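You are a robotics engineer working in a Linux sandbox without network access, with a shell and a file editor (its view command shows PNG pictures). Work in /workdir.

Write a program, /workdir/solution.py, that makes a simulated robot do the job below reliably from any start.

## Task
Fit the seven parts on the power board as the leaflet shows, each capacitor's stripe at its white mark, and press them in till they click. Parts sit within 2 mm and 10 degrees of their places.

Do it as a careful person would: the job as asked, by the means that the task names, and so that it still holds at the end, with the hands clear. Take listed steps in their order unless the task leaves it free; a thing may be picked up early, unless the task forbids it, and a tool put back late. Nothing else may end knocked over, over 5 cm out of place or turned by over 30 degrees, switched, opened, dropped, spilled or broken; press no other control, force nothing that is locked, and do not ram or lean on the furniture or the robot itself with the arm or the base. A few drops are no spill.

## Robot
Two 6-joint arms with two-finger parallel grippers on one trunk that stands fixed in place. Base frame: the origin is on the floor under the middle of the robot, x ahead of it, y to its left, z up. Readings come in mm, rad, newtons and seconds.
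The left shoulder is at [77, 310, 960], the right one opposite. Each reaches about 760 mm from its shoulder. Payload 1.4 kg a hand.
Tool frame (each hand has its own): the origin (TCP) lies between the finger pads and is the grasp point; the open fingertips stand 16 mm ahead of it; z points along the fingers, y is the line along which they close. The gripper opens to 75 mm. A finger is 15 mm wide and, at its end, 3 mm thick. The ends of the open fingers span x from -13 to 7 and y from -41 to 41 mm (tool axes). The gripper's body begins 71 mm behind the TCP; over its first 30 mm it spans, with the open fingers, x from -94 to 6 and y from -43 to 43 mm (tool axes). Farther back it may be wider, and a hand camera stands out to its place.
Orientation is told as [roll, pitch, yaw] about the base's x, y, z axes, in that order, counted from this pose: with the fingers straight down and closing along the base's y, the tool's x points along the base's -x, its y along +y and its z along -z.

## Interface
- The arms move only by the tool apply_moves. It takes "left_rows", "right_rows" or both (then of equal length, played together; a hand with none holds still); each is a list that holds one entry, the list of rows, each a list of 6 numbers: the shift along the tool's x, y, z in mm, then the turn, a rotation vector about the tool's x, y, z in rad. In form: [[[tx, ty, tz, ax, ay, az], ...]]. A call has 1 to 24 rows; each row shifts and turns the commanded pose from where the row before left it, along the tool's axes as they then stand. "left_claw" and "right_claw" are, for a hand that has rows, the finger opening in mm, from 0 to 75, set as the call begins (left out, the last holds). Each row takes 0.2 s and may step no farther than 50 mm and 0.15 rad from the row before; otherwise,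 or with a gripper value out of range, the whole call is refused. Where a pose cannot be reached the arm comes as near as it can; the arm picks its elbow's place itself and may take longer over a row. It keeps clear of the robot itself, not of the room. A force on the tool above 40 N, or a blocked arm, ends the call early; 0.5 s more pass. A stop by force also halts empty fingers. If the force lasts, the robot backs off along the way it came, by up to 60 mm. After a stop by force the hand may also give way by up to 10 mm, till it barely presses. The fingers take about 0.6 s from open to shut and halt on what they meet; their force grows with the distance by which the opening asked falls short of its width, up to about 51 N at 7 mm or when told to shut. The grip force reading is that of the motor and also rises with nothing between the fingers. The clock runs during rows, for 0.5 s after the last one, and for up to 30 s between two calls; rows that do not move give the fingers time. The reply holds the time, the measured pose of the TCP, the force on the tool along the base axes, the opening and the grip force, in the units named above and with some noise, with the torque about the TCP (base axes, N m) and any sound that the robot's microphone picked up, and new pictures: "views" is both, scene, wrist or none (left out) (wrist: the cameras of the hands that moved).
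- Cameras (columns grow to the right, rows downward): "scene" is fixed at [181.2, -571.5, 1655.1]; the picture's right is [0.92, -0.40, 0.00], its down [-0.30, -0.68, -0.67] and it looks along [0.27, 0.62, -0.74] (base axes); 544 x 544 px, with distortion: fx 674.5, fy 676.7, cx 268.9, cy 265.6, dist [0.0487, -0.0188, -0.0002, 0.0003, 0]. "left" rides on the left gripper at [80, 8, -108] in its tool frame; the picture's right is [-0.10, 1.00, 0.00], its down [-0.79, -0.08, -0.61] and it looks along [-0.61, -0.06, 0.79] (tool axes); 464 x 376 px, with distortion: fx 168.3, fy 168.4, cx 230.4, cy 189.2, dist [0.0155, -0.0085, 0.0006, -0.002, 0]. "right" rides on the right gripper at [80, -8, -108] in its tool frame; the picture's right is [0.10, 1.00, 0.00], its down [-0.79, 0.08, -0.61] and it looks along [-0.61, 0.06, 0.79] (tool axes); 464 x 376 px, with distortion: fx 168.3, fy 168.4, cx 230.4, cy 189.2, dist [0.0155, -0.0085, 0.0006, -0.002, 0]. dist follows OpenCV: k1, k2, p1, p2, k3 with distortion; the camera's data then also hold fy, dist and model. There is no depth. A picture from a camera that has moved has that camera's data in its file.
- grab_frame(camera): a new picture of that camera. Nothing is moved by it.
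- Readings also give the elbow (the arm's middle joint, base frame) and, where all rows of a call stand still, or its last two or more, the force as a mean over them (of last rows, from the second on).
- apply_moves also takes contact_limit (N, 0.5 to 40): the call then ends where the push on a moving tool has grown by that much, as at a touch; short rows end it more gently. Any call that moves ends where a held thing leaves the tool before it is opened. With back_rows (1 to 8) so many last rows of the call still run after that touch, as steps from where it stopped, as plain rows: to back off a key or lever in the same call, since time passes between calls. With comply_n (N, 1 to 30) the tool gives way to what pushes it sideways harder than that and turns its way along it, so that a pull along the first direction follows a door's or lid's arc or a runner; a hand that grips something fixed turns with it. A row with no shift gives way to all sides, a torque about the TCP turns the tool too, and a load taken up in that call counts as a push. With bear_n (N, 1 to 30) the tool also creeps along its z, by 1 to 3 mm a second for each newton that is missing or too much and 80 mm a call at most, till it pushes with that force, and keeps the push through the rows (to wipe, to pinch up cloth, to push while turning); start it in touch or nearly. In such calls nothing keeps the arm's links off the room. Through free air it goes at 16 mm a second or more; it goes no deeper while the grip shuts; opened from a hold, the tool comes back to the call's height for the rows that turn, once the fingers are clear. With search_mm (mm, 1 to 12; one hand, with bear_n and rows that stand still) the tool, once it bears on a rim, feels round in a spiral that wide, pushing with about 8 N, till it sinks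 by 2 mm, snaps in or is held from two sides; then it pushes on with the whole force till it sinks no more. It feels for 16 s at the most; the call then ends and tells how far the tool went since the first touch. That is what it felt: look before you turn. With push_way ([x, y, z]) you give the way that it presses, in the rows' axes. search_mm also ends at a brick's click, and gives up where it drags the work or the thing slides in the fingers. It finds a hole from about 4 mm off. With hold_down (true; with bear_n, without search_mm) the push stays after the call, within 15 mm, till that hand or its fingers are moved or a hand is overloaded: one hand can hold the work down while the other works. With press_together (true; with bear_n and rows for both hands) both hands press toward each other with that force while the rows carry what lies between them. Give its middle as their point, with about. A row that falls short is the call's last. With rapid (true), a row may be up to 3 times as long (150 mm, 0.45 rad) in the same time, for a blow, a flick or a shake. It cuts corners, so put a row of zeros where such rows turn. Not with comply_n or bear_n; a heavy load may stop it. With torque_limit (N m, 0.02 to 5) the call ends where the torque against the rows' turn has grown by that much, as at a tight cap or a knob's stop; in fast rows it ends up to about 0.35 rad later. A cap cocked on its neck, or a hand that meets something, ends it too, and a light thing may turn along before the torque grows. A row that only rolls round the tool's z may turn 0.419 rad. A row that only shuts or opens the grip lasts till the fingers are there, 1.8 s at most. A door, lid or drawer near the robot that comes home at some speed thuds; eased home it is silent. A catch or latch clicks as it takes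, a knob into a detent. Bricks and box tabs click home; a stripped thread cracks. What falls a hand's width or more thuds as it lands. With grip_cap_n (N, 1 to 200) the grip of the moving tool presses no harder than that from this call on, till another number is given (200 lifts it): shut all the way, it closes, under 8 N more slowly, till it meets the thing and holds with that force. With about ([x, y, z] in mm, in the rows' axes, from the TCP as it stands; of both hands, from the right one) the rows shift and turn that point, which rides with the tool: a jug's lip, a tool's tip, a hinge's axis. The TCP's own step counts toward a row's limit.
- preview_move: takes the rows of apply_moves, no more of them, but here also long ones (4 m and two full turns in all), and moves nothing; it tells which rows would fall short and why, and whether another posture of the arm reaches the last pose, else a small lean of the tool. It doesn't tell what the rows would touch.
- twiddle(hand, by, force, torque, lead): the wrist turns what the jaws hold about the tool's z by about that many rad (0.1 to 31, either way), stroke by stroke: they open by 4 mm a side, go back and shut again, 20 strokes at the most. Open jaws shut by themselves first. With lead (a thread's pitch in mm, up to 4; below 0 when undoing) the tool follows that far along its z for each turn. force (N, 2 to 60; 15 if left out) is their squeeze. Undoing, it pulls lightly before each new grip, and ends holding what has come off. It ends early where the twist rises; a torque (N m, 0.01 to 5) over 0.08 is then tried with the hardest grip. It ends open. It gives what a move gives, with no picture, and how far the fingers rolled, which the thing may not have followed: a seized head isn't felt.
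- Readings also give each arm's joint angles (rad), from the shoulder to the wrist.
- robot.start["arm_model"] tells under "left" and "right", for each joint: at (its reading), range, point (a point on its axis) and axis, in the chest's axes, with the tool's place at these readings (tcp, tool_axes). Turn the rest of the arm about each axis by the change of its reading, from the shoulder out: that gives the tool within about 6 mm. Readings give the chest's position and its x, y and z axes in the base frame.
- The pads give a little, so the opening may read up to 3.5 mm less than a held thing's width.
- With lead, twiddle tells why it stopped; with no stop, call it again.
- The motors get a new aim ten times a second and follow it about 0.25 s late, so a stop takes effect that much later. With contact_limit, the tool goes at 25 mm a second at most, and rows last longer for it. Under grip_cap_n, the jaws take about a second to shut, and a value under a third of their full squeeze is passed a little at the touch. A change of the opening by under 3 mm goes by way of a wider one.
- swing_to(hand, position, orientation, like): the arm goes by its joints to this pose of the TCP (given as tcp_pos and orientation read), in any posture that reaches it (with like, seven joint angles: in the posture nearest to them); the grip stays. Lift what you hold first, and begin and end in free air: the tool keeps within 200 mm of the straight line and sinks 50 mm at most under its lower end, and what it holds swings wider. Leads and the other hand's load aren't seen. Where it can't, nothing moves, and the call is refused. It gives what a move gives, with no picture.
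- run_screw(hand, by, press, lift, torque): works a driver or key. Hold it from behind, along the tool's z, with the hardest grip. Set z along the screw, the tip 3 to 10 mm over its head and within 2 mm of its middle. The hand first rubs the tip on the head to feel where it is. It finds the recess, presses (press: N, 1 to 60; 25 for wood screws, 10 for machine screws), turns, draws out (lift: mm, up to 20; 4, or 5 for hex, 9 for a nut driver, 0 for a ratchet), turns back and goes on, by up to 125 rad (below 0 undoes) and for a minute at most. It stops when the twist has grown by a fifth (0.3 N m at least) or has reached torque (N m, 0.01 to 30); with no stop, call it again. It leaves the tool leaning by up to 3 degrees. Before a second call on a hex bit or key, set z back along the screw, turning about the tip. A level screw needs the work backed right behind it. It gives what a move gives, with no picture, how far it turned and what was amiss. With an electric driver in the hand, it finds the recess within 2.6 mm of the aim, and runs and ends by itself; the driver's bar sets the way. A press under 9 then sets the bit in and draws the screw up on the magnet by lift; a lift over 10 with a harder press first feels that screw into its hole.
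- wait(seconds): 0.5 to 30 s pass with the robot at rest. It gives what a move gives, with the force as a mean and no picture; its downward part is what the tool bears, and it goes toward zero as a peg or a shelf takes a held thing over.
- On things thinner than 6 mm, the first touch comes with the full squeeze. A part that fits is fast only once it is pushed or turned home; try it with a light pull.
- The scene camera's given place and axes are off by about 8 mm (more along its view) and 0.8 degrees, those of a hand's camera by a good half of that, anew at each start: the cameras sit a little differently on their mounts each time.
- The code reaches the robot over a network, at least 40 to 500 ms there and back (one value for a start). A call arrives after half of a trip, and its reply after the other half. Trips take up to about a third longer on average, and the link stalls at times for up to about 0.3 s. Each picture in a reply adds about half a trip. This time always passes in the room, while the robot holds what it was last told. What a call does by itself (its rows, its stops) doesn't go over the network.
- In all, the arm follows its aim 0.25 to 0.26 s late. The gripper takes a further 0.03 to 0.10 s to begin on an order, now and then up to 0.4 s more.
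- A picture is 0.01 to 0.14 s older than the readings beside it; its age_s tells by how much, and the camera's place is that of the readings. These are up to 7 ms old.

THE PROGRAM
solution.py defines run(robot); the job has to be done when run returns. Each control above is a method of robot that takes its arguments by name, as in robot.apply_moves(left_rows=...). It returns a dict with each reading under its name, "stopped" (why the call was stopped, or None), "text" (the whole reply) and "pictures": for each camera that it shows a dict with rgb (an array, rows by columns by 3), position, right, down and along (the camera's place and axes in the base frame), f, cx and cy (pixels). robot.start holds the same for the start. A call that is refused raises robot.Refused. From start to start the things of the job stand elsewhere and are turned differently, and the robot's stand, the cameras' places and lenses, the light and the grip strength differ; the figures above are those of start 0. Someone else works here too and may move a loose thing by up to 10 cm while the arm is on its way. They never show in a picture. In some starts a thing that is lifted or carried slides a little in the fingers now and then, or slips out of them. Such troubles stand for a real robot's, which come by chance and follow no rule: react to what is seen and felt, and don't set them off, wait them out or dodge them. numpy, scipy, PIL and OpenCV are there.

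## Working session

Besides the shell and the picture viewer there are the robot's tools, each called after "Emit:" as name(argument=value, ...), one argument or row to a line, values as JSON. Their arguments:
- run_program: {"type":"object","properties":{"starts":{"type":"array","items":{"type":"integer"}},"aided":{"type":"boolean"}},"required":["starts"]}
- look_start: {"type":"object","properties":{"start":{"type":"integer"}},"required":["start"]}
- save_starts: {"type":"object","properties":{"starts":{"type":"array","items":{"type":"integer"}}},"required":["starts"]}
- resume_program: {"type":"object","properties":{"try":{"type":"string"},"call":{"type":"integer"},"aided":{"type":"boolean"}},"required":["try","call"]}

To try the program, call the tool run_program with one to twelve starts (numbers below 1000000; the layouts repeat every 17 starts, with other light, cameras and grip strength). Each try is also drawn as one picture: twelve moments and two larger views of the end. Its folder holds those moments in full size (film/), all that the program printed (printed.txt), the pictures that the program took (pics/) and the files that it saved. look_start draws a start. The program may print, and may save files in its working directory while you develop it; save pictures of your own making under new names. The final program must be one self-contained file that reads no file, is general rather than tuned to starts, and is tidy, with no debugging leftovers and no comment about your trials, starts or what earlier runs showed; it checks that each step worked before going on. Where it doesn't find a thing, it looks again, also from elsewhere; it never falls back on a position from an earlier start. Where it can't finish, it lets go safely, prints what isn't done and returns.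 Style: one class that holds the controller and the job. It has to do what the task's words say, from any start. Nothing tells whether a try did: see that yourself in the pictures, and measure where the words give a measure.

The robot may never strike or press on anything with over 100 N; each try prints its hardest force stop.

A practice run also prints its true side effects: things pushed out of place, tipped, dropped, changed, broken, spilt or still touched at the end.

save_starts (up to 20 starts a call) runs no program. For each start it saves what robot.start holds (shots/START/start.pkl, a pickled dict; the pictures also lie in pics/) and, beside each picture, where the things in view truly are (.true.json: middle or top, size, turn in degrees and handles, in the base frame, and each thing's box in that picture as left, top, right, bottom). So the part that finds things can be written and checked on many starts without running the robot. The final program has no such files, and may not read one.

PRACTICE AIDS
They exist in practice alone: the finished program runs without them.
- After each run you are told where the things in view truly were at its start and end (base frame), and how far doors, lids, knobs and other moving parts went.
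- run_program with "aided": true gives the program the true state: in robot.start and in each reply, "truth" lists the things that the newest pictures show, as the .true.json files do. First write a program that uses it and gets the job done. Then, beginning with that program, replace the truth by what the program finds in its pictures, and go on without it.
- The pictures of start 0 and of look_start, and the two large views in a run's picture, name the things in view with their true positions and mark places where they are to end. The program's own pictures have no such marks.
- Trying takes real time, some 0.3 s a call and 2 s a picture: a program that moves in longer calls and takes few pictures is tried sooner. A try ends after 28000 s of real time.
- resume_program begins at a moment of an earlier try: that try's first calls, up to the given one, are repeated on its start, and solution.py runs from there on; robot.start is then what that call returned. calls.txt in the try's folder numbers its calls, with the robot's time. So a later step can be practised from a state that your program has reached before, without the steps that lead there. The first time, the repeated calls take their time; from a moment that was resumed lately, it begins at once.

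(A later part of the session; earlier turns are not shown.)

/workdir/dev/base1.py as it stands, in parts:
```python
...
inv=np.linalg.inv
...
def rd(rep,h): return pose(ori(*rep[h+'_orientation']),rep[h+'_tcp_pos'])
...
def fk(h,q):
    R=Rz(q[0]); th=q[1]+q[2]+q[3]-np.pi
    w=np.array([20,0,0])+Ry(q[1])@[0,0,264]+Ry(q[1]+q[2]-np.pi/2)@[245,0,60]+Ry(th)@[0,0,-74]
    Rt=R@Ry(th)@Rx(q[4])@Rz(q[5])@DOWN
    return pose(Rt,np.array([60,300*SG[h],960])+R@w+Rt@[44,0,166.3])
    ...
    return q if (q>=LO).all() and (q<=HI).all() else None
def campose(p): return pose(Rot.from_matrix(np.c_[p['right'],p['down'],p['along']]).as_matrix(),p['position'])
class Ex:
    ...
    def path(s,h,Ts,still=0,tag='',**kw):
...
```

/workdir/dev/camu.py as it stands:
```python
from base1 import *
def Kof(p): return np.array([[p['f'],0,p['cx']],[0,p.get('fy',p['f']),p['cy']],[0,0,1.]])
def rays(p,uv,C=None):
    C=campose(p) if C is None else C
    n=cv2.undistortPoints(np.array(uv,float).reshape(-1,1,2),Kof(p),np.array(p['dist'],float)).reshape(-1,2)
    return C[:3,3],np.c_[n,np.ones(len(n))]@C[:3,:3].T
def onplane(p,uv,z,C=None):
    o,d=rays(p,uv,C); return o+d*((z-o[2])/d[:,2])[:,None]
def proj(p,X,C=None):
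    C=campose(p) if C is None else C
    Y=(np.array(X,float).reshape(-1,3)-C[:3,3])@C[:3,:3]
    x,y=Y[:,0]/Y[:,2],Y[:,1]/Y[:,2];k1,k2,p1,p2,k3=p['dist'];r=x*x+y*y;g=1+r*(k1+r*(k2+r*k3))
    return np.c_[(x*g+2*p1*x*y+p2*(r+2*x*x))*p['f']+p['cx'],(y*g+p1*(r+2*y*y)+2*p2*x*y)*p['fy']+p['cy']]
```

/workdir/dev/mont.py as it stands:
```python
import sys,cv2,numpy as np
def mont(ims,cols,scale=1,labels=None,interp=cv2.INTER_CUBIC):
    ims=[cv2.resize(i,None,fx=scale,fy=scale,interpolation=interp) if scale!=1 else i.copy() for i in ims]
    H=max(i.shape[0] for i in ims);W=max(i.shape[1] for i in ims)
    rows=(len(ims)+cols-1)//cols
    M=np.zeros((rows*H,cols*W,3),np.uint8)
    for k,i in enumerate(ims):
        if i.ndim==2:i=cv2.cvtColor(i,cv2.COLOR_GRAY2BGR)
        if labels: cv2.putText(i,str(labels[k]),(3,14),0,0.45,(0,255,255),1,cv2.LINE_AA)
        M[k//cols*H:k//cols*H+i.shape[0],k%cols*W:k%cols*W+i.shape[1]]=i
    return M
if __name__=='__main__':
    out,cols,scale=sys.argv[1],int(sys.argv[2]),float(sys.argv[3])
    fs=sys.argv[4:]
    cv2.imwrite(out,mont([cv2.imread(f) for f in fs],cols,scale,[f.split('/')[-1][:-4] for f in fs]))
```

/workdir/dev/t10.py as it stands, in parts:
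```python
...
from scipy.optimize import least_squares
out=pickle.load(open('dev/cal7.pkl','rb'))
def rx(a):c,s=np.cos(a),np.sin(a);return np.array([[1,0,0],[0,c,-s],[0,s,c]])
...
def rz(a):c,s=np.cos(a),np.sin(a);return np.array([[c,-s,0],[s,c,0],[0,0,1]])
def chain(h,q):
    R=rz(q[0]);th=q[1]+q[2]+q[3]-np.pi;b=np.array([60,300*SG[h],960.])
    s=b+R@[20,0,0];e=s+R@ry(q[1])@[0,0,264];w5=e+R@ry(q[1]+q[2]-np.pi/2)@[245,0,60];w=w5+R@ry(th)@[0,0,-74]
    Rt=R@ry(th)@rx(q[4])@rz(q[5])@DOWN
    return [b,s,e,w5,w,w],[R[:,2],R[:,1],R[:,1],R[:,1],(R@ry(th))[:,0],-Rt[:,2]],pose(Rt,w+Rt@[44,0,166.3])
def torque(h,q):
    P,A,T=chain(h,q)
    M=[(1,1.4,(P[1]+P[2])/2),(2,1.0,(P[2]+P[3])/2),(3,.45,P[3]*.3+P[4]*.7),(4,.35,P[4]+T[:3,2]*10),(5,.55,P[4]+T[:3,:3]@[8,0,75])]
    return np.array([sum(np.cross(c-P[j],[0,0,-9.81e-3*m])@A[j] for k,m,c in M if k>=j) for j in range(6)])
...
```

View /tmp/m.png

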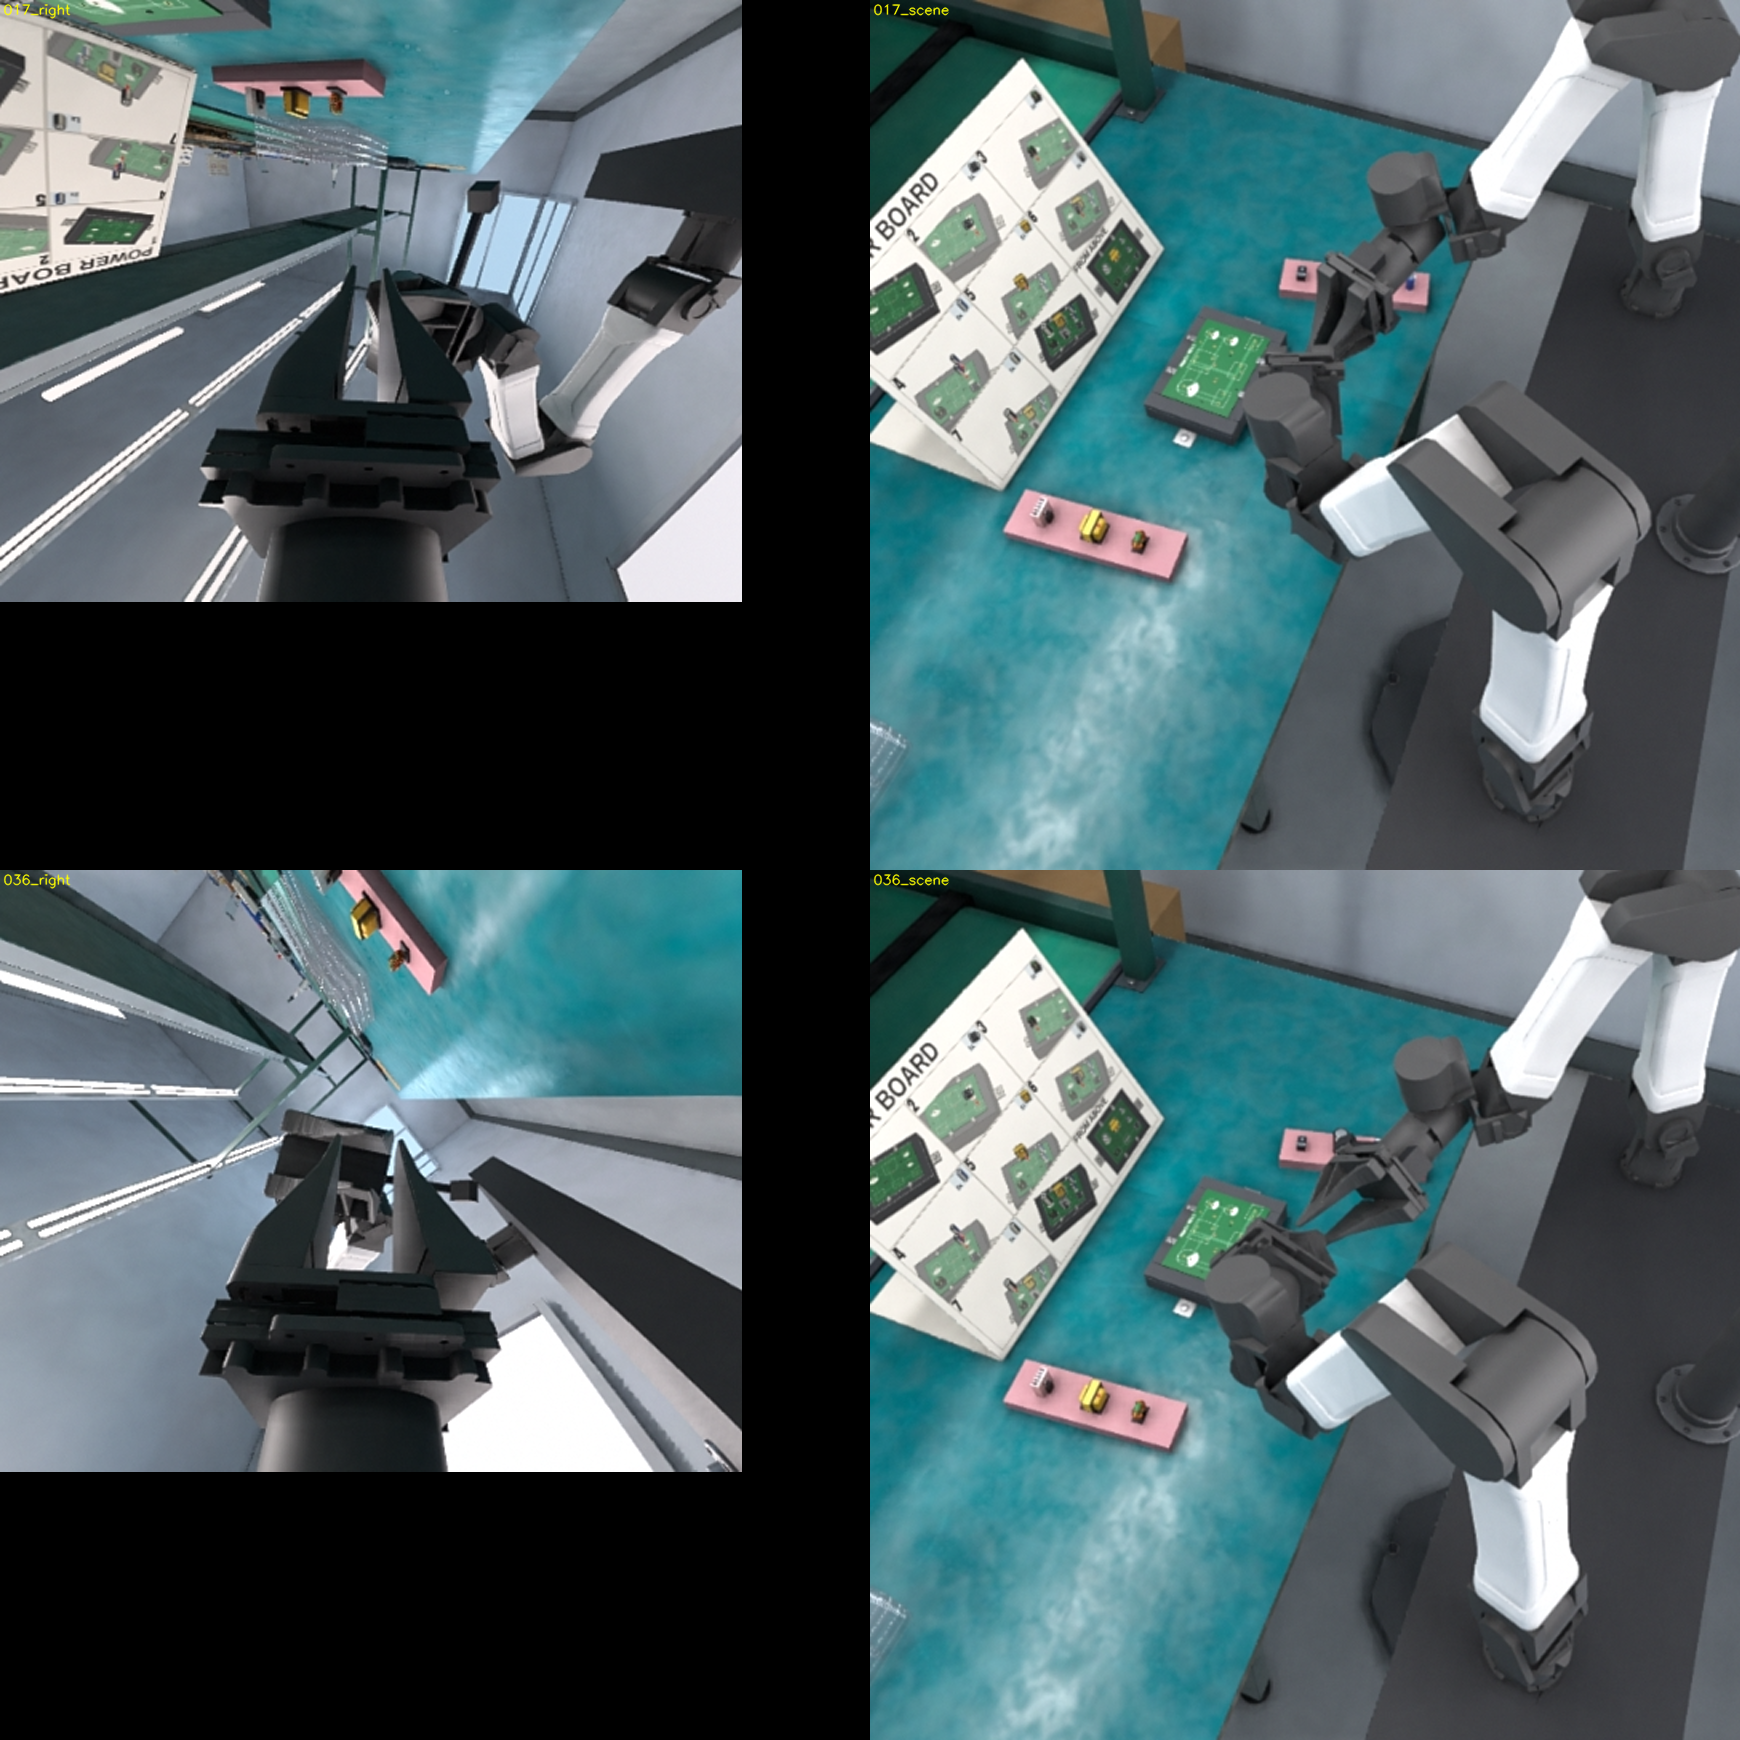

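```bash
cd /workdir; cat > dev/t12.py <<'E'
import sys; sys.path.insert(0,'dev')
from camu import *
from mont import mont
L=pickle.load(open('runs/005_start8/log.pkl','rb'))
ims=[]
for r in L:
    if r['tag']=='fing' and r.get('pictures'):
        p=r['pictures']['right'];T=rd(r,'left');uv=proj(p,T[:3,3])[0];print(uv,(inv(T)@campose(p))[:3,3],r['left_grip_width'])
        ims.append(p['rgb'][:,:,::-1].copy())
cv2.imwrite('/tmp/m.png',mont(ims,3,1.3))
L=pickle.load(open('runs/007_start8/log.pkl','rb'))
ims=[];seen=set()
for r in L:
    if r['tag']=='board':
        w=round(r['right_grip_width']/5)
        if w not in seen: seen.add(w);ims.append((255*(r['pictures']['right']['rgb'][150:300,70:400,::-1]/255.)**.55).astype(np.uint8))
cv2.imwrite('/tmp/m2.png',mont(ims[:4],2,3))
E
python3 dev/t12.py
```

```text
[261.82 107.33] [-177.34 -108.78   -8.66] 14.2
[261.75 107.19] [-177.32 -108.68   -8.53] 14.2
[293.2   97.18] [-91.28 -69.29   8.99] 14.2
[267.26  98.33] [  -1.41 -205.19   -7.66] 14.2
[294.91  71.82] [   3.38 -116.79    8.17] 14.2
[265.37  97.46] [ 130.46 -158.06  -10.65] 14.2
[292.03  83.76] [ 79.13 -81.71   6.52] 14.2
[268.54  97.55] [-183.6   102.83   -6.62] 14.2
[294.62  84.17] [-108.97   50.63    9.31] 14.2Traceback (most recent call last):
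  File "/workdir/dev/t12.py", line 16, in <module>
    if w not in seen: seen.add(w);ims.append((255*(r['pictures']['right']['rgb'][150:300,70:400,::-1]/255.)**.55).astype(np.uint8))
                                                   ~~~~~~~~~~~~~^^^^^^^^^
KeyError: 'right'
```

View /tmp/m.png

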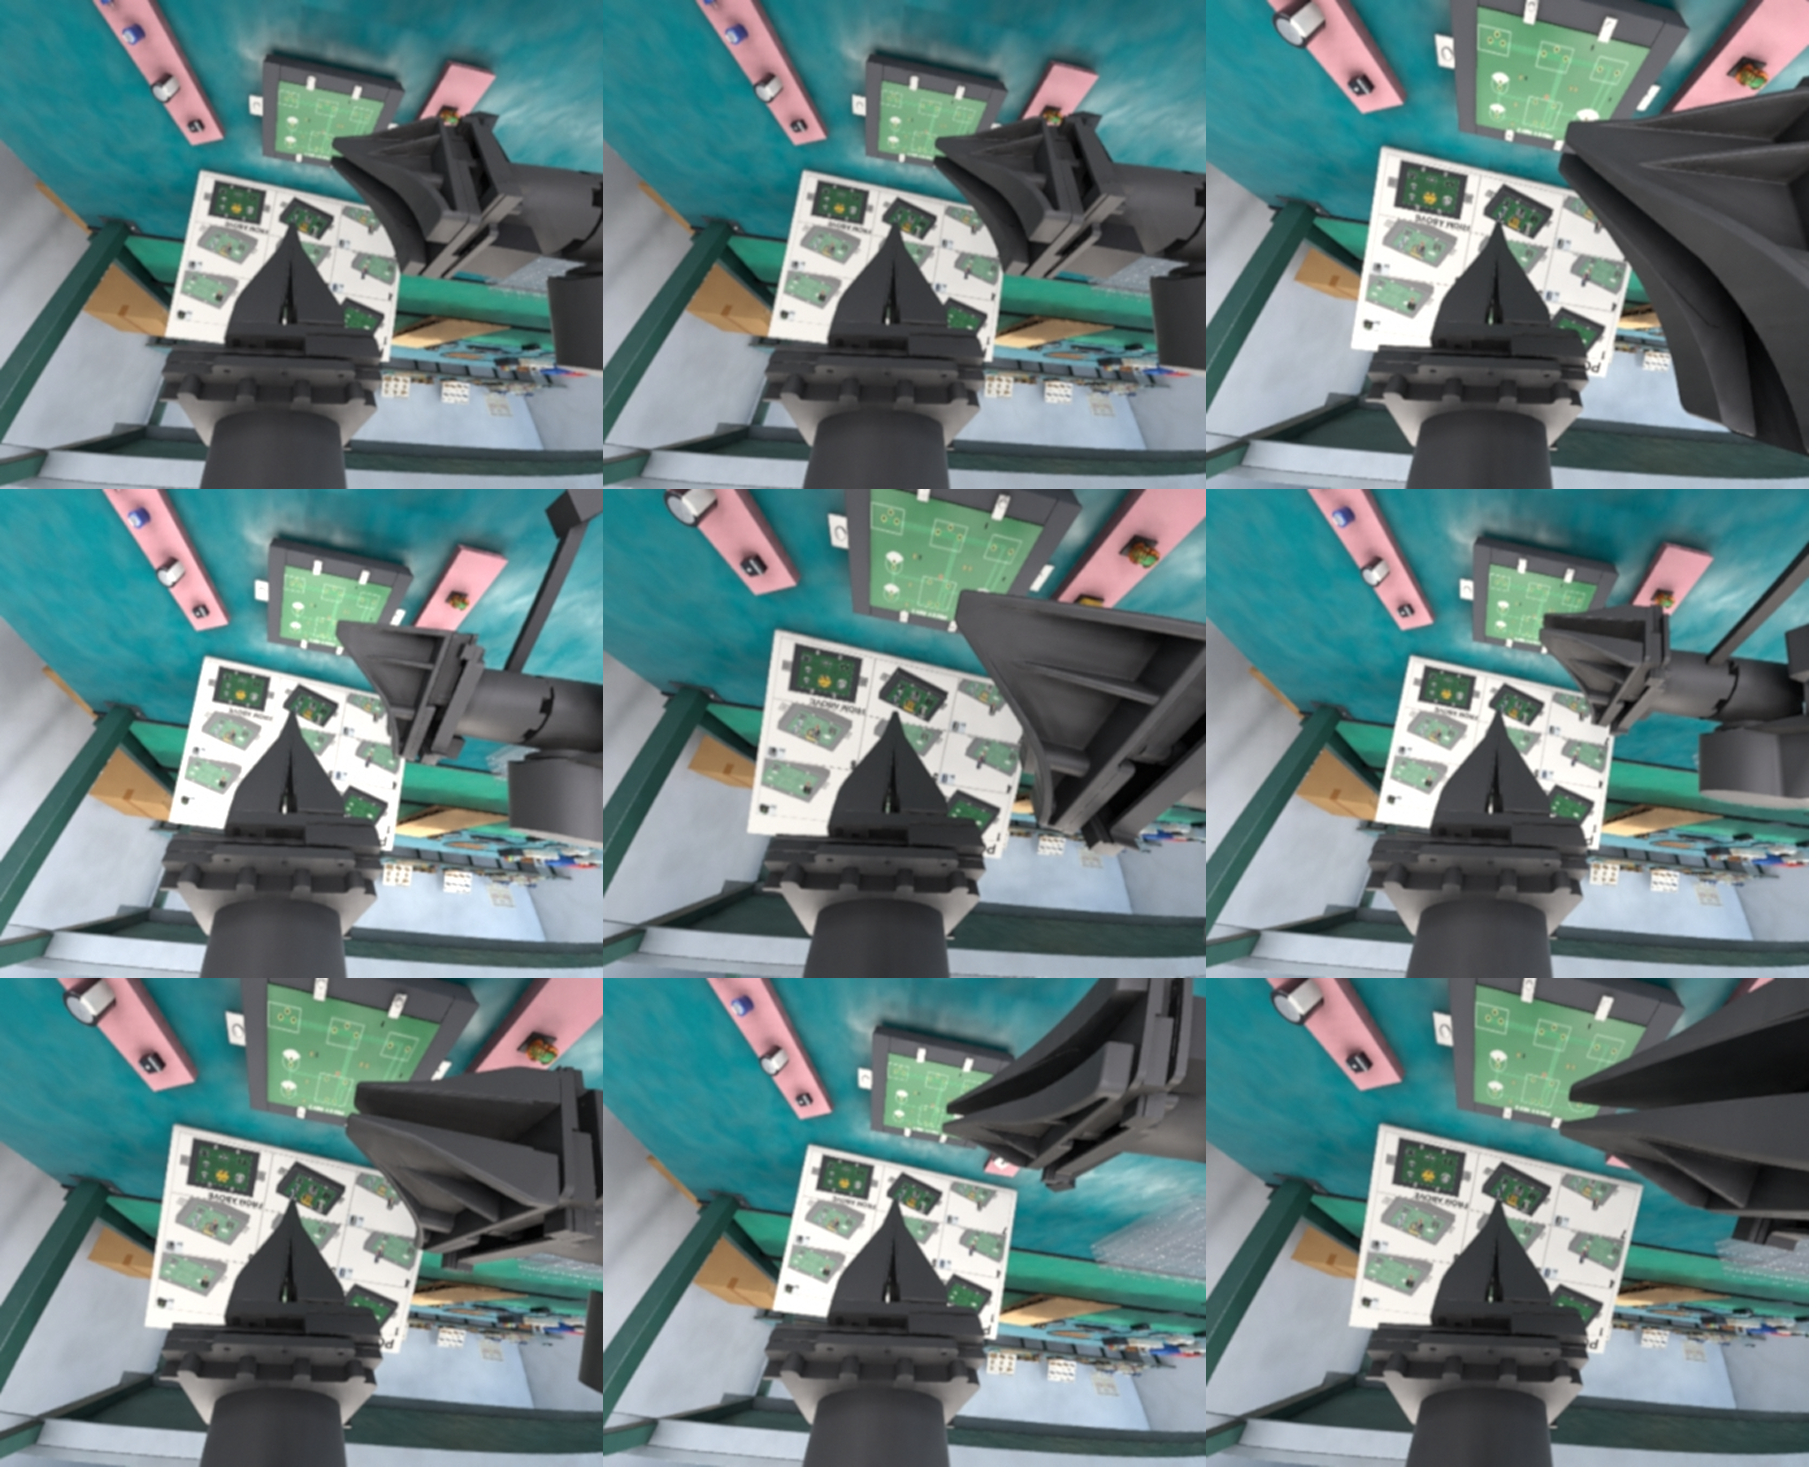

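View /tmp/m2.png

```text
The path /tmp/m2.png does not exist. Please provide a valid path.
```

```bash
mkdir -p /workdir/src; cd /workdir; cat > src/00_head.py <<'E'
"""Fits the seven parts on the power board.

The hands' cameras find the board, whose print also calibrates the arms. Each part is found by fitting
a model of it to the pictures, picked up, passed to the other hand where it lies the wrong way, set
into its holes and pressed home. Lengths are in mm, angles in rad, poses are 4x4 matrices.
"""
import itertools
import math
from types import SimpleNamespace as Record

import cv2
import numpy as np
from numpy.linalg import inv, norm
from scipy.spatial.transform import Rotation

cv2.setNumThreads(1)
DEG = math.pi / 180
UP = np.array([0.0, 0.0, 1.0])
TABLE_Z, BLOCK_Z, BOARD_Z = 760.0, 776.0, 791.6


# ---------------------------------------------------------------- geometry

def turn(vector):
    return cv2.Rodrigues(np.array(vector, float))[0]


def turn_of(matrix):
    return cv2.Rodrigues(np.ascontiguousarray(matrix[:3, :3]))[0].ravel()


def rot_x(a):
    c, s = math.cos(a), math.sin(a)
    return np.array([[1, 0, 0], [0, c, -s], [0, s, c]])


def rot_y(a):
    c, s = math.cos(a), math.sin(a)
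    return np.array([[c, 0, s], [0, 1, 0], [-s, 0, c]])


def rot_z(a):
    c, s = math.cos(a), math.sin(a)
    return np.array([[c, -s, 0], [s, c, 0], [0, 0, 1]])


def pose(rotation=None, place=(0, 0, 0)):
    result = np.eye(4)
    result[:3, 3] = place
    if rotation is not None:
        result[:3, :3] = rotation
    return result


def shift(x=0.0, y=0.0, z=0.0):
    return pose(None, (x, y, z))


def twist(six):
    return pose(turn(six[3:]), six[:3])


def twist_of(frame):
    return np.r_[frame[:3, 3], turn_of(frame)]


def carry(frame, points):
    return np.asarray(points) @ frame[:3, :3].T + frame[:3, 3]


def unit(vector):
    return np.asarray(vector) / (norm(vector) + 1e-12)


def skew(v):
    return np.array([[0, -v[2], v[1]], [v[2], 0, -v[0]], [-v[1], v[0], 0]])


def line(start, end, step=40.0, angle=0.13):
    """Poses along the straight way from start to end."""
    way, spin = end[:3, 3] - start[:3, 3], turn_of(start[:3, :3].T @ end[:3, :3])
    count = max(1, math.ceil(max(norm(way) / step, norm(spin) / angle)))
    return [pose(start[:3, :3] @ turn(spin * k / count), start[:3, 3] + way * k / count)
            for k in range(1, count + 1)]


# ---------------------------------------------------------------- the arms

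SIDE = {"left": 1, "right": -1}
OTHER = {"left": "right", "right": "left"}
DOWN = np.diag([-1.0, 1.0, -1.0])
ROOT = {hand: np.array([60.0, 300.0 * side, 960.0]) for hand, side in SIDE.items()}
WRIST_TO_TCP = np.array([44.0, 0.0, 166.3])
UPPER_ARM, FOREARM, FOREARM_BEND = 264.0, math.hypot(245, 60), math.atan2(60, 245)
LOWEST = np.array([-2.5, -1.536, 0.26, -1.536, -1.536, -2.059])
HIGHEST = np.array([2.5, 2.059, 3.054, 1.536, 1.536, 2.059])
DEAD_BAND = np.array([0.0045, 0.013, 0.009, 0.008, 0.005, 0.006])
PLAY = 0.003
# Spread and usual value of an arm's unknowns: joint zeros, sag per N m, play, base pose, camera mount.
SPREAD = np.r_[[0.03] * 6, 1e-5, 3e-4, 8e-4, 2e-3, 2e-3, 2e-3, 1e-3, [4e-4] * 5,
               [2.0] * 3, [0.008] * 3, 4.0, 4.0, 8.0, [0.01] * 3]
USUAL = np.r_[[0] * 6, 0, 5e-4, 1.7e-3, 5.5e-3, 6e-3, 6e-3, -2.8e-3, -5e-4, 0, 0, -7e-4, -8e-4, [0] * 12]


def tool_pose(place, yaw=0.0, pitch=0.0, roll=0.0):
    """The fingers point down, then lean forward by pitch, and the whole is turned by yaw."""
    return pose(rot_z(yaw) @ rot_y(-pitch) @ rot_x(roll) @ DOWN, place)


def chain(hand, q):
    """A point on each joint's axis, the axes, and the tool's pose."""
    yaw = rot_z(q[0])
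    upper, fore, wrist = yaw @ rot_y(q[1]), yaw @ rot_y(q[1] + q[2] - math.pi / 2), yaw @ rot_y(sum(q[1:4]) - math.pi)
    shoulder = ROOT[hand] + 20 * yaw[:, 0]
    elbow = shoulder + UPPER_ARM * upper[:, 2]
    knuckle = elbow + fore @ (245, 0, 60)
    centre = knuckle - 74 * wrist[:, 2]
    tool = wrist @ rot_x(q[4]) @ rot_z(q[5]) @ DOWN
    points = np.array([ROOT[hand], shoulder, elbow, knuckle, centre, centre])
    axes = np.array([UP, yaw[:, 1], yaw[:, 1], yaw[:, 1], wrist[:, 0], -tool[:, 2]])
    return points, axes, pose(tool, centre + tool @ WRIST_TO_TCP)


def forward(hand, q):
    return chain(hand, q)[2]


def inverse(hand, frame, margin=0.0):
    """The joint angles of a tool pose; None where the arm can't take it with that margin to its stops."""
    x, y, z = frame[:3, 3] - frame[:3, :3] @ WRIST_TO_TCP - ROOT[hand]
    yaw = math.atan2(y, x)
    m = rot_z(-yaw) @ frame[:3, :3] @ DOWN
    pitch = math.atan2(m[0, 2], m[2, 2])
    out, high = math.hypot(x, y) + 74 * math.sin(pitch) - 20, z + 74 * math.cos(pitch)
    bend = (out * out + high * high - UPPER_ARM ** 2 - FOREARM ** 2) / (2 * UPPER_ARM * FOREARM)
    if abs(bend) > 1:
        return None
    bend = math.acos(bend)
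    lean = math.atan2(out, high) - math.atan2(FOREARM * math.sin(bend), UPPER_ARM + FOREARM * math.cos(bend))
    elbow = bend + FOREARM_BEND
    q = np.array([yaw, lean, elbow, pitch + math.pi - lean - elbow,
                  -math.asin(max(-1.0, min(1.0, m[1, 2]))), math.atan2(m[1, 0], m[1, 1])])
    return q if (q >= LOWEST + margin).all() and (q <= HIGHEST - margin).all() else None


def jacobian(hand, q, point):
    """How a point on the tool shifts and how the tool turns with each joint."""
    points, axes, _ = chain(hand, q)
    return np.vstack([np.cross(axes, point - points).T, axes.T])


def gravity_torque(hand, q):
    points, axes, tool = chain(hand, q)
    masses = np.array([1.4, 1.0, 0.45, 0.35, 0.55]) * 9.81e-3
    centres = np.array([(points[1] + points[2]) / 2, (points[2] + points[3]) / 2, 0.3 * points[3] + 0.7 * points[4],
                        points[4] + 10 * tool[:3, 2], points[4] + tool[:3, :3] @ (8, 0, 75)])
    borne = np.triu(np.ones((6, 6)))[:, 1:] * masses
    lever = borne @ centres - borne.sum(1)[:, None] * points
    return lever[:, 0] * axes[:, 1] - lever[:, 1] * axes[:, 0]


def joint_error(hand, unknowns, q, slack):
    """By how much the links stand off their motors' readings."""
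    return unknowns[:6] + unknowns[6:12] * gravity_torque(hand, q) + unknowns[12:18] * slack


def base_error(hand, unknowns):
    return pose(None, ROOT[hand]) @ twist(unknowns[18:24]) @ pose(None, -ROOT[hand])


def true_pose(hand, unknowns, q, slack):
    return base_error(hand, unknowns) @ forward(hand, q + joint_error(hand, unknowns, q, slack))


def joint_line(hand, start, end, step=45.0, angle=0.14):
    """Joint angles along the straight way in joint space, near enough to each other for one row each."""
    count = max(1, math.ceil(abs(end - start).max() / angle))
    while True:
        way = [start + (end - start) * k / count for k in range(count + 1)]
        frames = [forward(hand, q) for q in way]
        longest = max(max(norm(a[:3, 3] - b[:3, 3]) / step, norm(turn_of(a[:3, :3].T @ b[:3, :3])) / angle)
                      for a, b in zip(frames, frames[1:]))
        if longest <= 1:
            return way[1:]
        count = max(count + 1, int(count * longest))


E
cat > src/10_cam.py <<'E'
# ---------------------------------------------------------------- cameras

def blur(image, sigma):
    return cv2.GaussianBlur(image, (0, 0), sigma)


def make_lens(picture):
    """A camera's inner data, with the ray of every pixel."""
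    matrix = np.array([[picture["f"], 0, picture["cx"]], [0, picture["fy"], picture["cy"]], [0, 0, 1.0]])
    dist = np.array(picture["dist"], float)
    rows, columns = picture["rgb"].shape[:2]
    grid = np.dstack(np.meshgrid(np.arange(columns), np.arange(rows))).reshape(-1, 1, 2).astype(float)
    rays = cv2.undistortPointsIter(grid, matrix, dist, None, None, (3, 20, 1e-6))
    return Record(matrix=matrix, dist=dist, f=picture["f"], size=(columns, rows),
                  rays=rays.reshape(rows, columns, 2).astype(np.float32))


def camera_pose(picture):
    axes = np.c_[picture["right"], picture["down"], picture["along"]]
    return pose(Rotation.from_matrix(axes).as_matrix(), picture["position"])


def project(lens, camera, points):
    """Pixels of points; those behind the camera or far to its side get a place outside the picture."""
    local = (np.reshape(points, (-1, 3)) - camera[:3, 3]) @ camera[:3, :3]
    depth = np.maximum(local[:, 2], 1e-3)
    x, y = local[:, 0] / depth, local[:, 1] / depth
    k1, k2, p1, p2, k3 = lens.dist
    r = np.minimum(x * x + y * y, 3.6)
    gain = 1 + r * (k1 + r * (k2 + r * k3))
    pixels = np.c_[x * gain + 2 * p1 * x * y + p2 * (r + 2 * x * x), y * gain + p1 * (r + 2 * y * y) + 2 * p2 * x * y]
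    pixels = pixels * lens.matrix[(0, 1), (0, 1)] + lens.matrix[:2, 2]
    pixels[r >= 3.6] = -999
    return pixels


def in_picture(lens, pixels, border=2):
    return ((pixels >= border) & (pixels <= np.array(lens.size) - 1 - border)).all(-1)


def fine_rays(lens, box, factor):
    """Rays through a grid that is factor times finer than the pixels of box (left, top, right, bottom)."""
    left, top, right, bottom = box
    return cv2.resize(lens.rays[top:bottom, left:right], None, fx=factor, fy=factor, interpolation=cv2.INTER_LINEAR)


def on_plane(rays, camera, height=0.0):
    """Where rays meet a level plane: x, y and depth."""
    r = camera[:3, :3].astype(np.float32)
    way = [rays[..., 0] * r[i, 0] + rays[..., 1] * r[i, 1] + r[i, 2] for i in range(3)]
    depth = np.float32(height - camera[2, 3]) / np.minimum(way[2], -1e-3)
    return depth * way[0] + np.float32(camera[0, 3]), depth * way[1] + np.float32(camera[1, 3]), depth


def from_above(lens, camera, image, xs, ys, height):
    """The picture as a map of a level plane."""
    x, y = np.meshgrid(xs, ys)
    pixels = project(lens, camera, np.c_[x.ravel(), y.ravel(), np.full(x.size, height)])
    return cv2.remap(image, pixels.reshape(*x.shape, 2).astype(np.float32), None, cv2.INTER_LINEAR)


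# ---------------------------------------------------------------- the board's print

PRINT_SCALE = 8
OUTLINES = [(0, 20, 31.7, 27.7), (-43, -26, 23.7, 15.7), (3, -26.3, 25.7, 16.3), (52.4, -28, 24, 14.8)]
RINGS = [(-44, 20, 11.85, 14.1), (44, 29, 7.35, 9.7), (44, 2, 7.35, 9.7)]
HOLES = [(-44, 25), (-44, 15), (-4, 30), (4, 30), (-9, 10), (9, 10), (44, 31.5), (44, 26.5), (44, 4.5), (44, -0.5),
         (-50.5, -26), (-35.5, -26), (-6, -27.5), (12, -27.5), (3, -32), (45, -28), (55, -28), (50, -32.5)]
CHIPS = [(-23, -8), (-18, -8), (27, -8), (27, 16), (27, 36)]


def draw_print():
    """The board's white print and pads, over 140 x 100 mm about its middle."""
    image = np.zeros((200 * PRINT_SCALE, 280 * PRINT_SCALE), np.uint8)

    def fill(points, shade):
        pixels = (np.array(points) + (70, 50)) * 2 * PRINT_SCALE - 0.5
        cv2.fillPoly(image, [np.round(pixels * 16).astype(np.int32)], shade, 8, 4)

    def arc(u, v, radius, half=math.pi):
        return [(u + radius * math.sin(a), v - radius * math.cos(a)) for a in np.linspace(-half, half, 60)]

    def box(u, v, width, height):
        return [(u + a * width / 2, v + b * height / 2) for a, b in ((-1, -1), (1, -1), (1, 1), (-1, 1))]

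    for u, v, width, height in OUTLINES:
        fill(box(u, v, width + 0.6, height + 0.6), 255)
        fill(box(u, v, width - 0.6, height - 0.6), 0)
    for u, v, radius, reach in RINGS:
        fill(arc(u, v, radius + 0.3), 255)
        fill(arc(u, v, radius - 0.3), 0)
        fill([(u, v)] + arc(u, v, reach, 55 * DEG), 255)
    for u, v in HOLES:
        fill(arc(u, v, 2.0), 170)
        fill(arc(u, v, 1.1), 0)
    for u, v in CHIPS:
        fill(box(u, v, 1.6, 3.2), 170)
    fill(arc(0, 3.5, 1.8), 190)
    return blur(cv2.resize(image, None, fx=0.5, fy=0.5, interpolation=cv2.INTER_AREA).astype(np.float32) / 255, 1.0)


PRINT = draw_print()


def search_print(lens, camera, red, reach, yaws, heights):
    """Coarse match of the print near where camera (its pose in the board's frame) expects it."""
    def detail(image):
        return blur(image, 1.2) - blur(image, 4)

    pattern = detail(cv2.resize(PRINT, (140, 100), interpolation=cv2.INTER_AREA))[10:-10, 6:-6]
    xs, ys = np.arange(-64 - reach, 64 + reach) + 0.5, np.arange(-40 - reach, 40 + reach) + 0.5
    best = (-1.0, camera)
    for height, yaw in itertools.product(heights, yaws):
        trial = pose(rot_z(yaw), (0, 0, height)) @ camera
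        seen = np.clip(detail(from_above(lens, trial, red, xs, ys, 0.0)), -0.03, 0.08)
        scores = cv2.matchTemplate(seen, pattern, cv2.TM_CCOEFF_NORMED)
        row, column = np.unravel_index(scores.argmax(), scores.shape)
        if scores.max() > best[0]:
            best = (scores.max(), shift(reach - column, reach - row) @ trial)
    return best[1]


def align_print(lens, camera, red, hidden, sigmas):
    """Refines the camera's pose in the board's frame. Gives it, its covariance and the match; None if unseen."""
    for sigma in np.repeat(sigmas, 2):
        u, v, depth = on_plane(lens.rays, camera)
        inside = (abs(u) < 64) & (abs(v) < 39) & ~hidden
        if inside.sum() < 500:
            return None
        left, top, width, height = cv2.boundingRect(inside.astype(np.uint8))
        crop = np.s_[top:top + height, left:left + width]
        mask = cv2.erode(inside[crop].astype(np.float32), np.ones((3, 3)), borderValue=0)
        near, wide, used = blur(mask, sigma) + 1e-6, blur(mask, 2 * sigma + 2) + 1e-6, mask > 0
        if used.sum() < 300:
            return None

        def band(image):
            return (blur(image * mask, sigma) / near - blur(image * mask, 2 * sigma + 2) / wide)[used]

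        u, v, _ = on_plane(fine_rays(lens, (left, top, left + width, top + height), 3), camera)
        drawn = cv2.remap(PRINT, (u + 70) * PRINT_SCALE - 0.5, (v + 50) * PRINT_SCALE - 0.5, cv2.INTER_LINEAR)
        drawn = blur(cv2.resize(drawn, (width, height), interpolation=cv2.INTER_AREA), 0.8)
        x, y, z = lens.rays[crop][..., 0], lens.rays[crop][..., 1], depth[crop]
        gy, gx = (g * np.float32(lens.f) for g in np.gradient(drawn))
        slopes = np.stack([band(s) for s in (gx / z, gy / z, -(gx * x + gy * y) / z, -gx * x * y - gy * (1 + y * y),
                                             gx * (1 + x * x) + gy * x * y, gy * x - gx * y)], 1).astype(float)
        expected, seen = band(drawn), band(red[crop])
        gain = expected @ seen / (expected @ expected + 1e-9)
        if gain < 0.02:
            return None
        miss = seen / gain - expected
        weight = 1 / (1 + (miss / 0.12) ** 2)
        normal = slopes.T @ (slopes * weight[:, None]) + 1e-6 * np.eye(6)
        camera = camera @ twist(np.linalg.solve(normal, slopes.T @ (miss * weight)))
    match = expected @ seen / math.sqrt((expected @ expected) * (seen @ seen))
    return camera, inv(normal) * np.mean(weight * miss ** 2) * 40, match


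E
cat > dev/t13.py <<'E'
import sys,pickle,time
exec(open('src/00_head.py').read()+open('src/10_cam.py').read())
np.set_printoptions(precision=2, suppress=True, linewidth=200)
import base1 as b
q=np.array([.3,.4,1.5,1.0,.3,-.5])
print(abs(forward('left',q)-b.fk('left',q)).max(), inverse('left',forward('left',q)), gravity_torque('left',q))
exec(open('dev/t10.py').read().split('def fit')[0].split("pickle.load(open('dev/cal7.pkl','rb'))")[1].replace('def chain','def chain0').replace('=chain(','=chain0('),b.__dict__)
print(b.torque('left',q))
L=pickle.load(open('runs/007_start8/log.pkl','rb'));old=pickle.load(open('dev/cal7.pkl','rb'))[8];k=0
for r in L:
    if r['tag']!='board':continue
    for h,p in r['pictures'].items():
        if k%6==0:
            lens=make_lens(p);t=time.time();red=p['rgb'][:,:,0].astype(np.float32)/255
            C0=inv(pose(rot_z(-90*DEG),[431,0,791.6]))@camera_pose(p)
            C=search_print(lens,C0,red,36,np.arange(-6,7,3)*DEG,(-10,0,10));t1=time.time()
            dark=cv2.dilate(cv2.morphologyEx((p['rgb'][:,:,1]<80).astype(np.uint8),cv2.MORPH_OPEN,np.ones((5,5))),np.ones((7,7)))>0
            C,cov,m=align_print(lens,C,red,dark,(4,2,1.2,.7))
            print(h,'%.2f %.2f'%(t1-t,time.time()-t1),C[:3,3],twist_of(inv(old[k][4])@C)*[1,1,1,57,57,57],np.sqrt(np.diag(cov))*[1,1,1,57,57,57],m,old[k][5])
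        k+=1
E
timeout 200 python3 dev/t13.py; timeout 200 python3 dev/t10.py
```

```text
1.1368683772161603e-13 [ 0.3  0.4  1.5  1.   0.3 -0.5] [ 0.    7.91  4.83  0.27 -0.15  0.02]
[ 0.    7.91  4.83  0.27 -0.15  0.02]
left 0.15 0.22 [-84.37 108.1  135.16] [-0.07  0.05  0.    0.02  0.02  0.03] [0.57 0.68 0.26 0.18 0.15 0.15] 0.9481209 0.94775164
left 0.09 0.19 [-66.87 -61.21 168.04] [ 0.01 -0.04 -0.03 -0.02 -0.    0.  ] [0.64 0.65 0.38 0.22 0.17 0.11] 0.9411437 0.9404121
left 0.15 0.15 [-104.49  -43.15  145.91] [-0.06  0.03  0.03  0.01  0.02  0.02] [0.52 0.41 0.24 0.12 0.11 0.16] 0.94103557 0.9401259
left 0.09 0.20 [   7.14 -116.36  122.64] [ 0.01 -0.04 -0.   -0.01 -0.   -0.01] [0.29 0.23 0.15 0.07 0.08 0.08] 0.90894186 0.90792054
right 0.13 0.16 [ 53.22 -67.36 175.72] [ 0.09  0.02 -0.02  0.   -0.02 -0.01] [1.08 1.26 0.43 0.37 0.29 0.14] 0.94287616 0.94211096
right 0.13 0.27 [ -45.92 -104.37  101.36] [ 0.   -0.04 -0.01 -0.02  0.01 -0.  ] [0.23 0.24 0.11 0.09 0.07 0.07] 0.93602276 0.936778
right 0.12 0.18 [  37.39 -129.43  104.59] [ 0.06 -0.08 -0.07 -0.04 -0.02 -0.01] [0.35 0.39 0.24 0.12 0.12 0.09] 0.9334836 0.9343816
right 0.09 0.14 [110.15 -58.84 109.97] [ 0.07  0.04 -0.01  0.01 -0.02 -0.02] [0.26 0.32 0.12 0.11 0.07 0.11] 0.94286543 0.9426743
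8 (1, 1, 0, 1) rms [0.35 0.31 0.22 0.1  0.11 0.07] board [-5.1  -7.05 -1.96]
   L off [-0.86  0.08 -0.4  -0.48  0.12  0.58] cam [-2.45  1.1   0.64] [-0.33  0.4   0.27] 
      comp [-0.    0.03  0.11  0.37  0.21  0.06] dirplay [-0.14 -0.04 -0.   -0.   -0.05 -0.05] gravplay [-0.  0.  0.  0.  0.  0.] base [-0.51 -0.5   0.71] [ 0.26 -0.56 -0.1 ]
   R off [-0.9   0.09 -0.43  2.59  0.23  2.5 ] cam [ 4.5  -0.33 -8.94] [-0.18  0.3  -0.18] 
      comp [-0.    0.04  0.08  0.3   0.66 -0.02] dirplay [-0.18 -0.04  0.    0.02 -0.06 -0.05] gravplay [ 0.  0. -0.  0. -0.  0.] base [ 0.52  0.51 -2.46] [-0.38 -0.79 -0.1 ]
25 (1, 1, 0, 1) rms [0.2  0.24 0.18 0.09 0.11 0.07] board [-5.1  -6.37 -1.66]
   L off [-0.88  0.15 -0.2  -0.48  0.09  0.48] cam [-0.96  1.13 -3.06] [0.13 0.16 0.07] 
      comp [-0.    0.02  0.07  0.28  0.28  0.03] dirplay [-0.15 -0.05 -0.03 -0.03 -0.02 -0.03] gravplay [ 0.  0. -0.  0.  0.  0.] base [-0.49  0.08  0.67] [ 0.29 -0.52 -0.1 ]
   R off [-0.8   0.27 -0.63  2.42  0.2   2.54] cam [2.53 4.17 8.57] [-0.57 -0.03 -0.42] 
      comp [-0.    0.02  0.11  0.36  0.47  0.01] dirplay [-0.17 -0.05 -0.02 -0.01 -0.04 -0.05] gravplay [ 0.  0.  0. -0. -0.  0.] base [ 0.49 -0.08 -0.87] [-0.52 -0.56 -0.09]
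25 (0, 1, 0, 1) rms [0.27 0.28 0.23 0.1  0.12 0.09] board [-5.91 -7.12 -1.81]
```

```bash
cd /workdir; grep -m2 'stopped' runs/008_start50/out.txt; python3 - <<'E'
import pickle
L=pickle.load(open('runs/008_start50/log.pkl','rb'))
r=[x for x in L if x['tag']=='contact'][0]
print({k:v for k,v in r.items() if k not in('pictures','cmd','truth','text')}); print(r['text'])
p=L[0]['pictures']['right']; print({k:v for k,v in p.items() if k!='rgb'}); print(L[0].keys())
E
grep -n preview -r runs/*/out.txt runs/*/printed.txt | head
```

```text
contact right t 42.4 cmd [400. -60. 750.] err [ 3.8  0.4 27.4] [ 0.55 -0.72  0.21] F [-0.3, 0.2, 0.4] w 0.1 42.2 stopped in row 7 (right hand): the force on the tool changed by as much as was asked; the commanded pose now lies on the row's line, as far along as the tool got ["stopped in row 7 (right hand): the force on the tool changed by as much as was asked; the commanded pose now lies on the row's line, as far along as the tool got"]
contact right t 83.2 cmd [400. -60. 750.] err [ 2.8  1.3 31.7] [ 0.44 -0.57  0.14] F [0.5, 0.6, 0.3] w 0.1 41.3 stopped in row 7 (right hand): the force on the tool changed by as much as was asked; the commanded pose now lies on the row's line, as far along as the tool got ["stopped in row 7 (right hand): the force on the tool changed by as much as was asked; the commanded pose now lies on the row's line, as far along as the tool got"]
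{'stopped': "stopped in row 7 (right hand): the force on the tool changed by as much as was asked; the commanded pose now lies on the row's line, as far along as the tool got", 'clock': 42.4, 'left_tcp_pos': [299.8, 301.6, 948.7], 'left_orientation': [0.004, -0.344, -0.002], 'left_ft_force': [0.4, -0.1, 0.0], 'left_moment': [0.01, 0.03, -0.03], 'left_grip_width': 74.9, 'left_gripper_force': 0.1, 'left_joint angles': [-0.005, -0.271, 0.0, 2.18, 0.888, 1.573, -0.005], 'left_elbow': [8.0, 301.0, 1213.0], 'right_tcp_pos': [403.8, -59.6, 777.4], 'right_orientation': [0.002, -0.103, 0.527], 'right_ft_force': [-0.3, 0.2, 0.4], 'right_moment': [0.03, -0.02, -0.02], 'right_grip_width': 0.1, 'right_gripper_force': 42.2, 'right_joint angles': [0.604, 0.831, 0.0, 1.463, 0.745, 1.576, 0.077], 'right_elbow': [235.6, -174.9, 1138.9], "right joints allow a turn about the tool's z of": [1.92, -2.094], 'chest position': [-0.1, -0.0, 960.0], 'chest axes': [[1.0, 0.0, 0.0], [0.0, 1.0, 0.0], [0.0, 0.0, 1.0]], 'stopped in row 7 (right hand)': "the force on the tool changed by as much as was asked; the commanded pose now lies on the row's line, as far along as the tool got", 'tag': 'contact'}
clock: 42.4
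left_tcp_pos: [299.8, 301.6, 948.7]
left_orientation: [0.004, -0.344, -0.002]
left_ft_force: [0.4, -0.1, 0.0]
left_moment: [0.01, 0.03, -0.03]
left_grip_width: 74.9
left_gripper_force: 0.1
left_joint angles: [-0.005, -0.271, 0.0, 2.18, 0.888, 1.573, -0.005]
left_elbow: [8.0, 301.0, 1213.0]
right_tcp_pos: [403.8, -59.6, 777.4]
right_orientation: [0.002, -0.103, 0.527]
right_ft_force: [-0.3, 0.2, 0.4]
right_moment: [0.03, -0.02, -0.02]
right_grip_width: 0.1
right_gripper_force: 42.2
right_joint angles: [0.604, 0.831, 0.0, 1.463, 0.745, 1.576, 0.077]
right_elbow: [235.6, -174.9, 1138.9]
right joints allow a turn about the tool's z of: [1.92, -2.094]
chest position: [-0.1, -0.0, 960.0]
chest axes: [[1.0, 0.0, 0.0], [0.0, 1.0, 0.0], [0.0, 0.0, 1.0]]
stopped in row 7 (right hand): the force on the tool changed by as much as was asked; the commanded pose now lies on the row's line, as far along as the tool got
{'position': array([ 239.2, -239.8, 1124.5]), 'right': array([-0.1003,  0.9949,  0.0087]), 'down': array([0.7841, 0.0737, 0.6163]), 'along': array([ 0.6125,  0.0687, -0.7874]), 'f': 168.3, 'cx': 230.4, 'cy': 189.2, 'fy': 168.4, 'dist': array([ 0.0155, -0.0085,  0.0006, -0.002 ,  0.    ]), 'model': 'radial', 'age_s': 0.027}
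dict_keys(['stopped', 'text', 'clock', 'left_tcp_pos', 'left_orientation', 'left_ft_force', 'left_moment', 'left_grip_width', 'left_gripper_force', 'left_joint angles', 'left_elbow', 'right_tcp_pos', 'right_orientation', 'right_ft_force', 'right_moment', 'right_grip_width', 'right_gripper_force', 'right_joint angles', 'right_elbow', 'chest position', 'chest axes', 'truth', 'pictures', 'arm_model', 'tag', 'cmd'])
```

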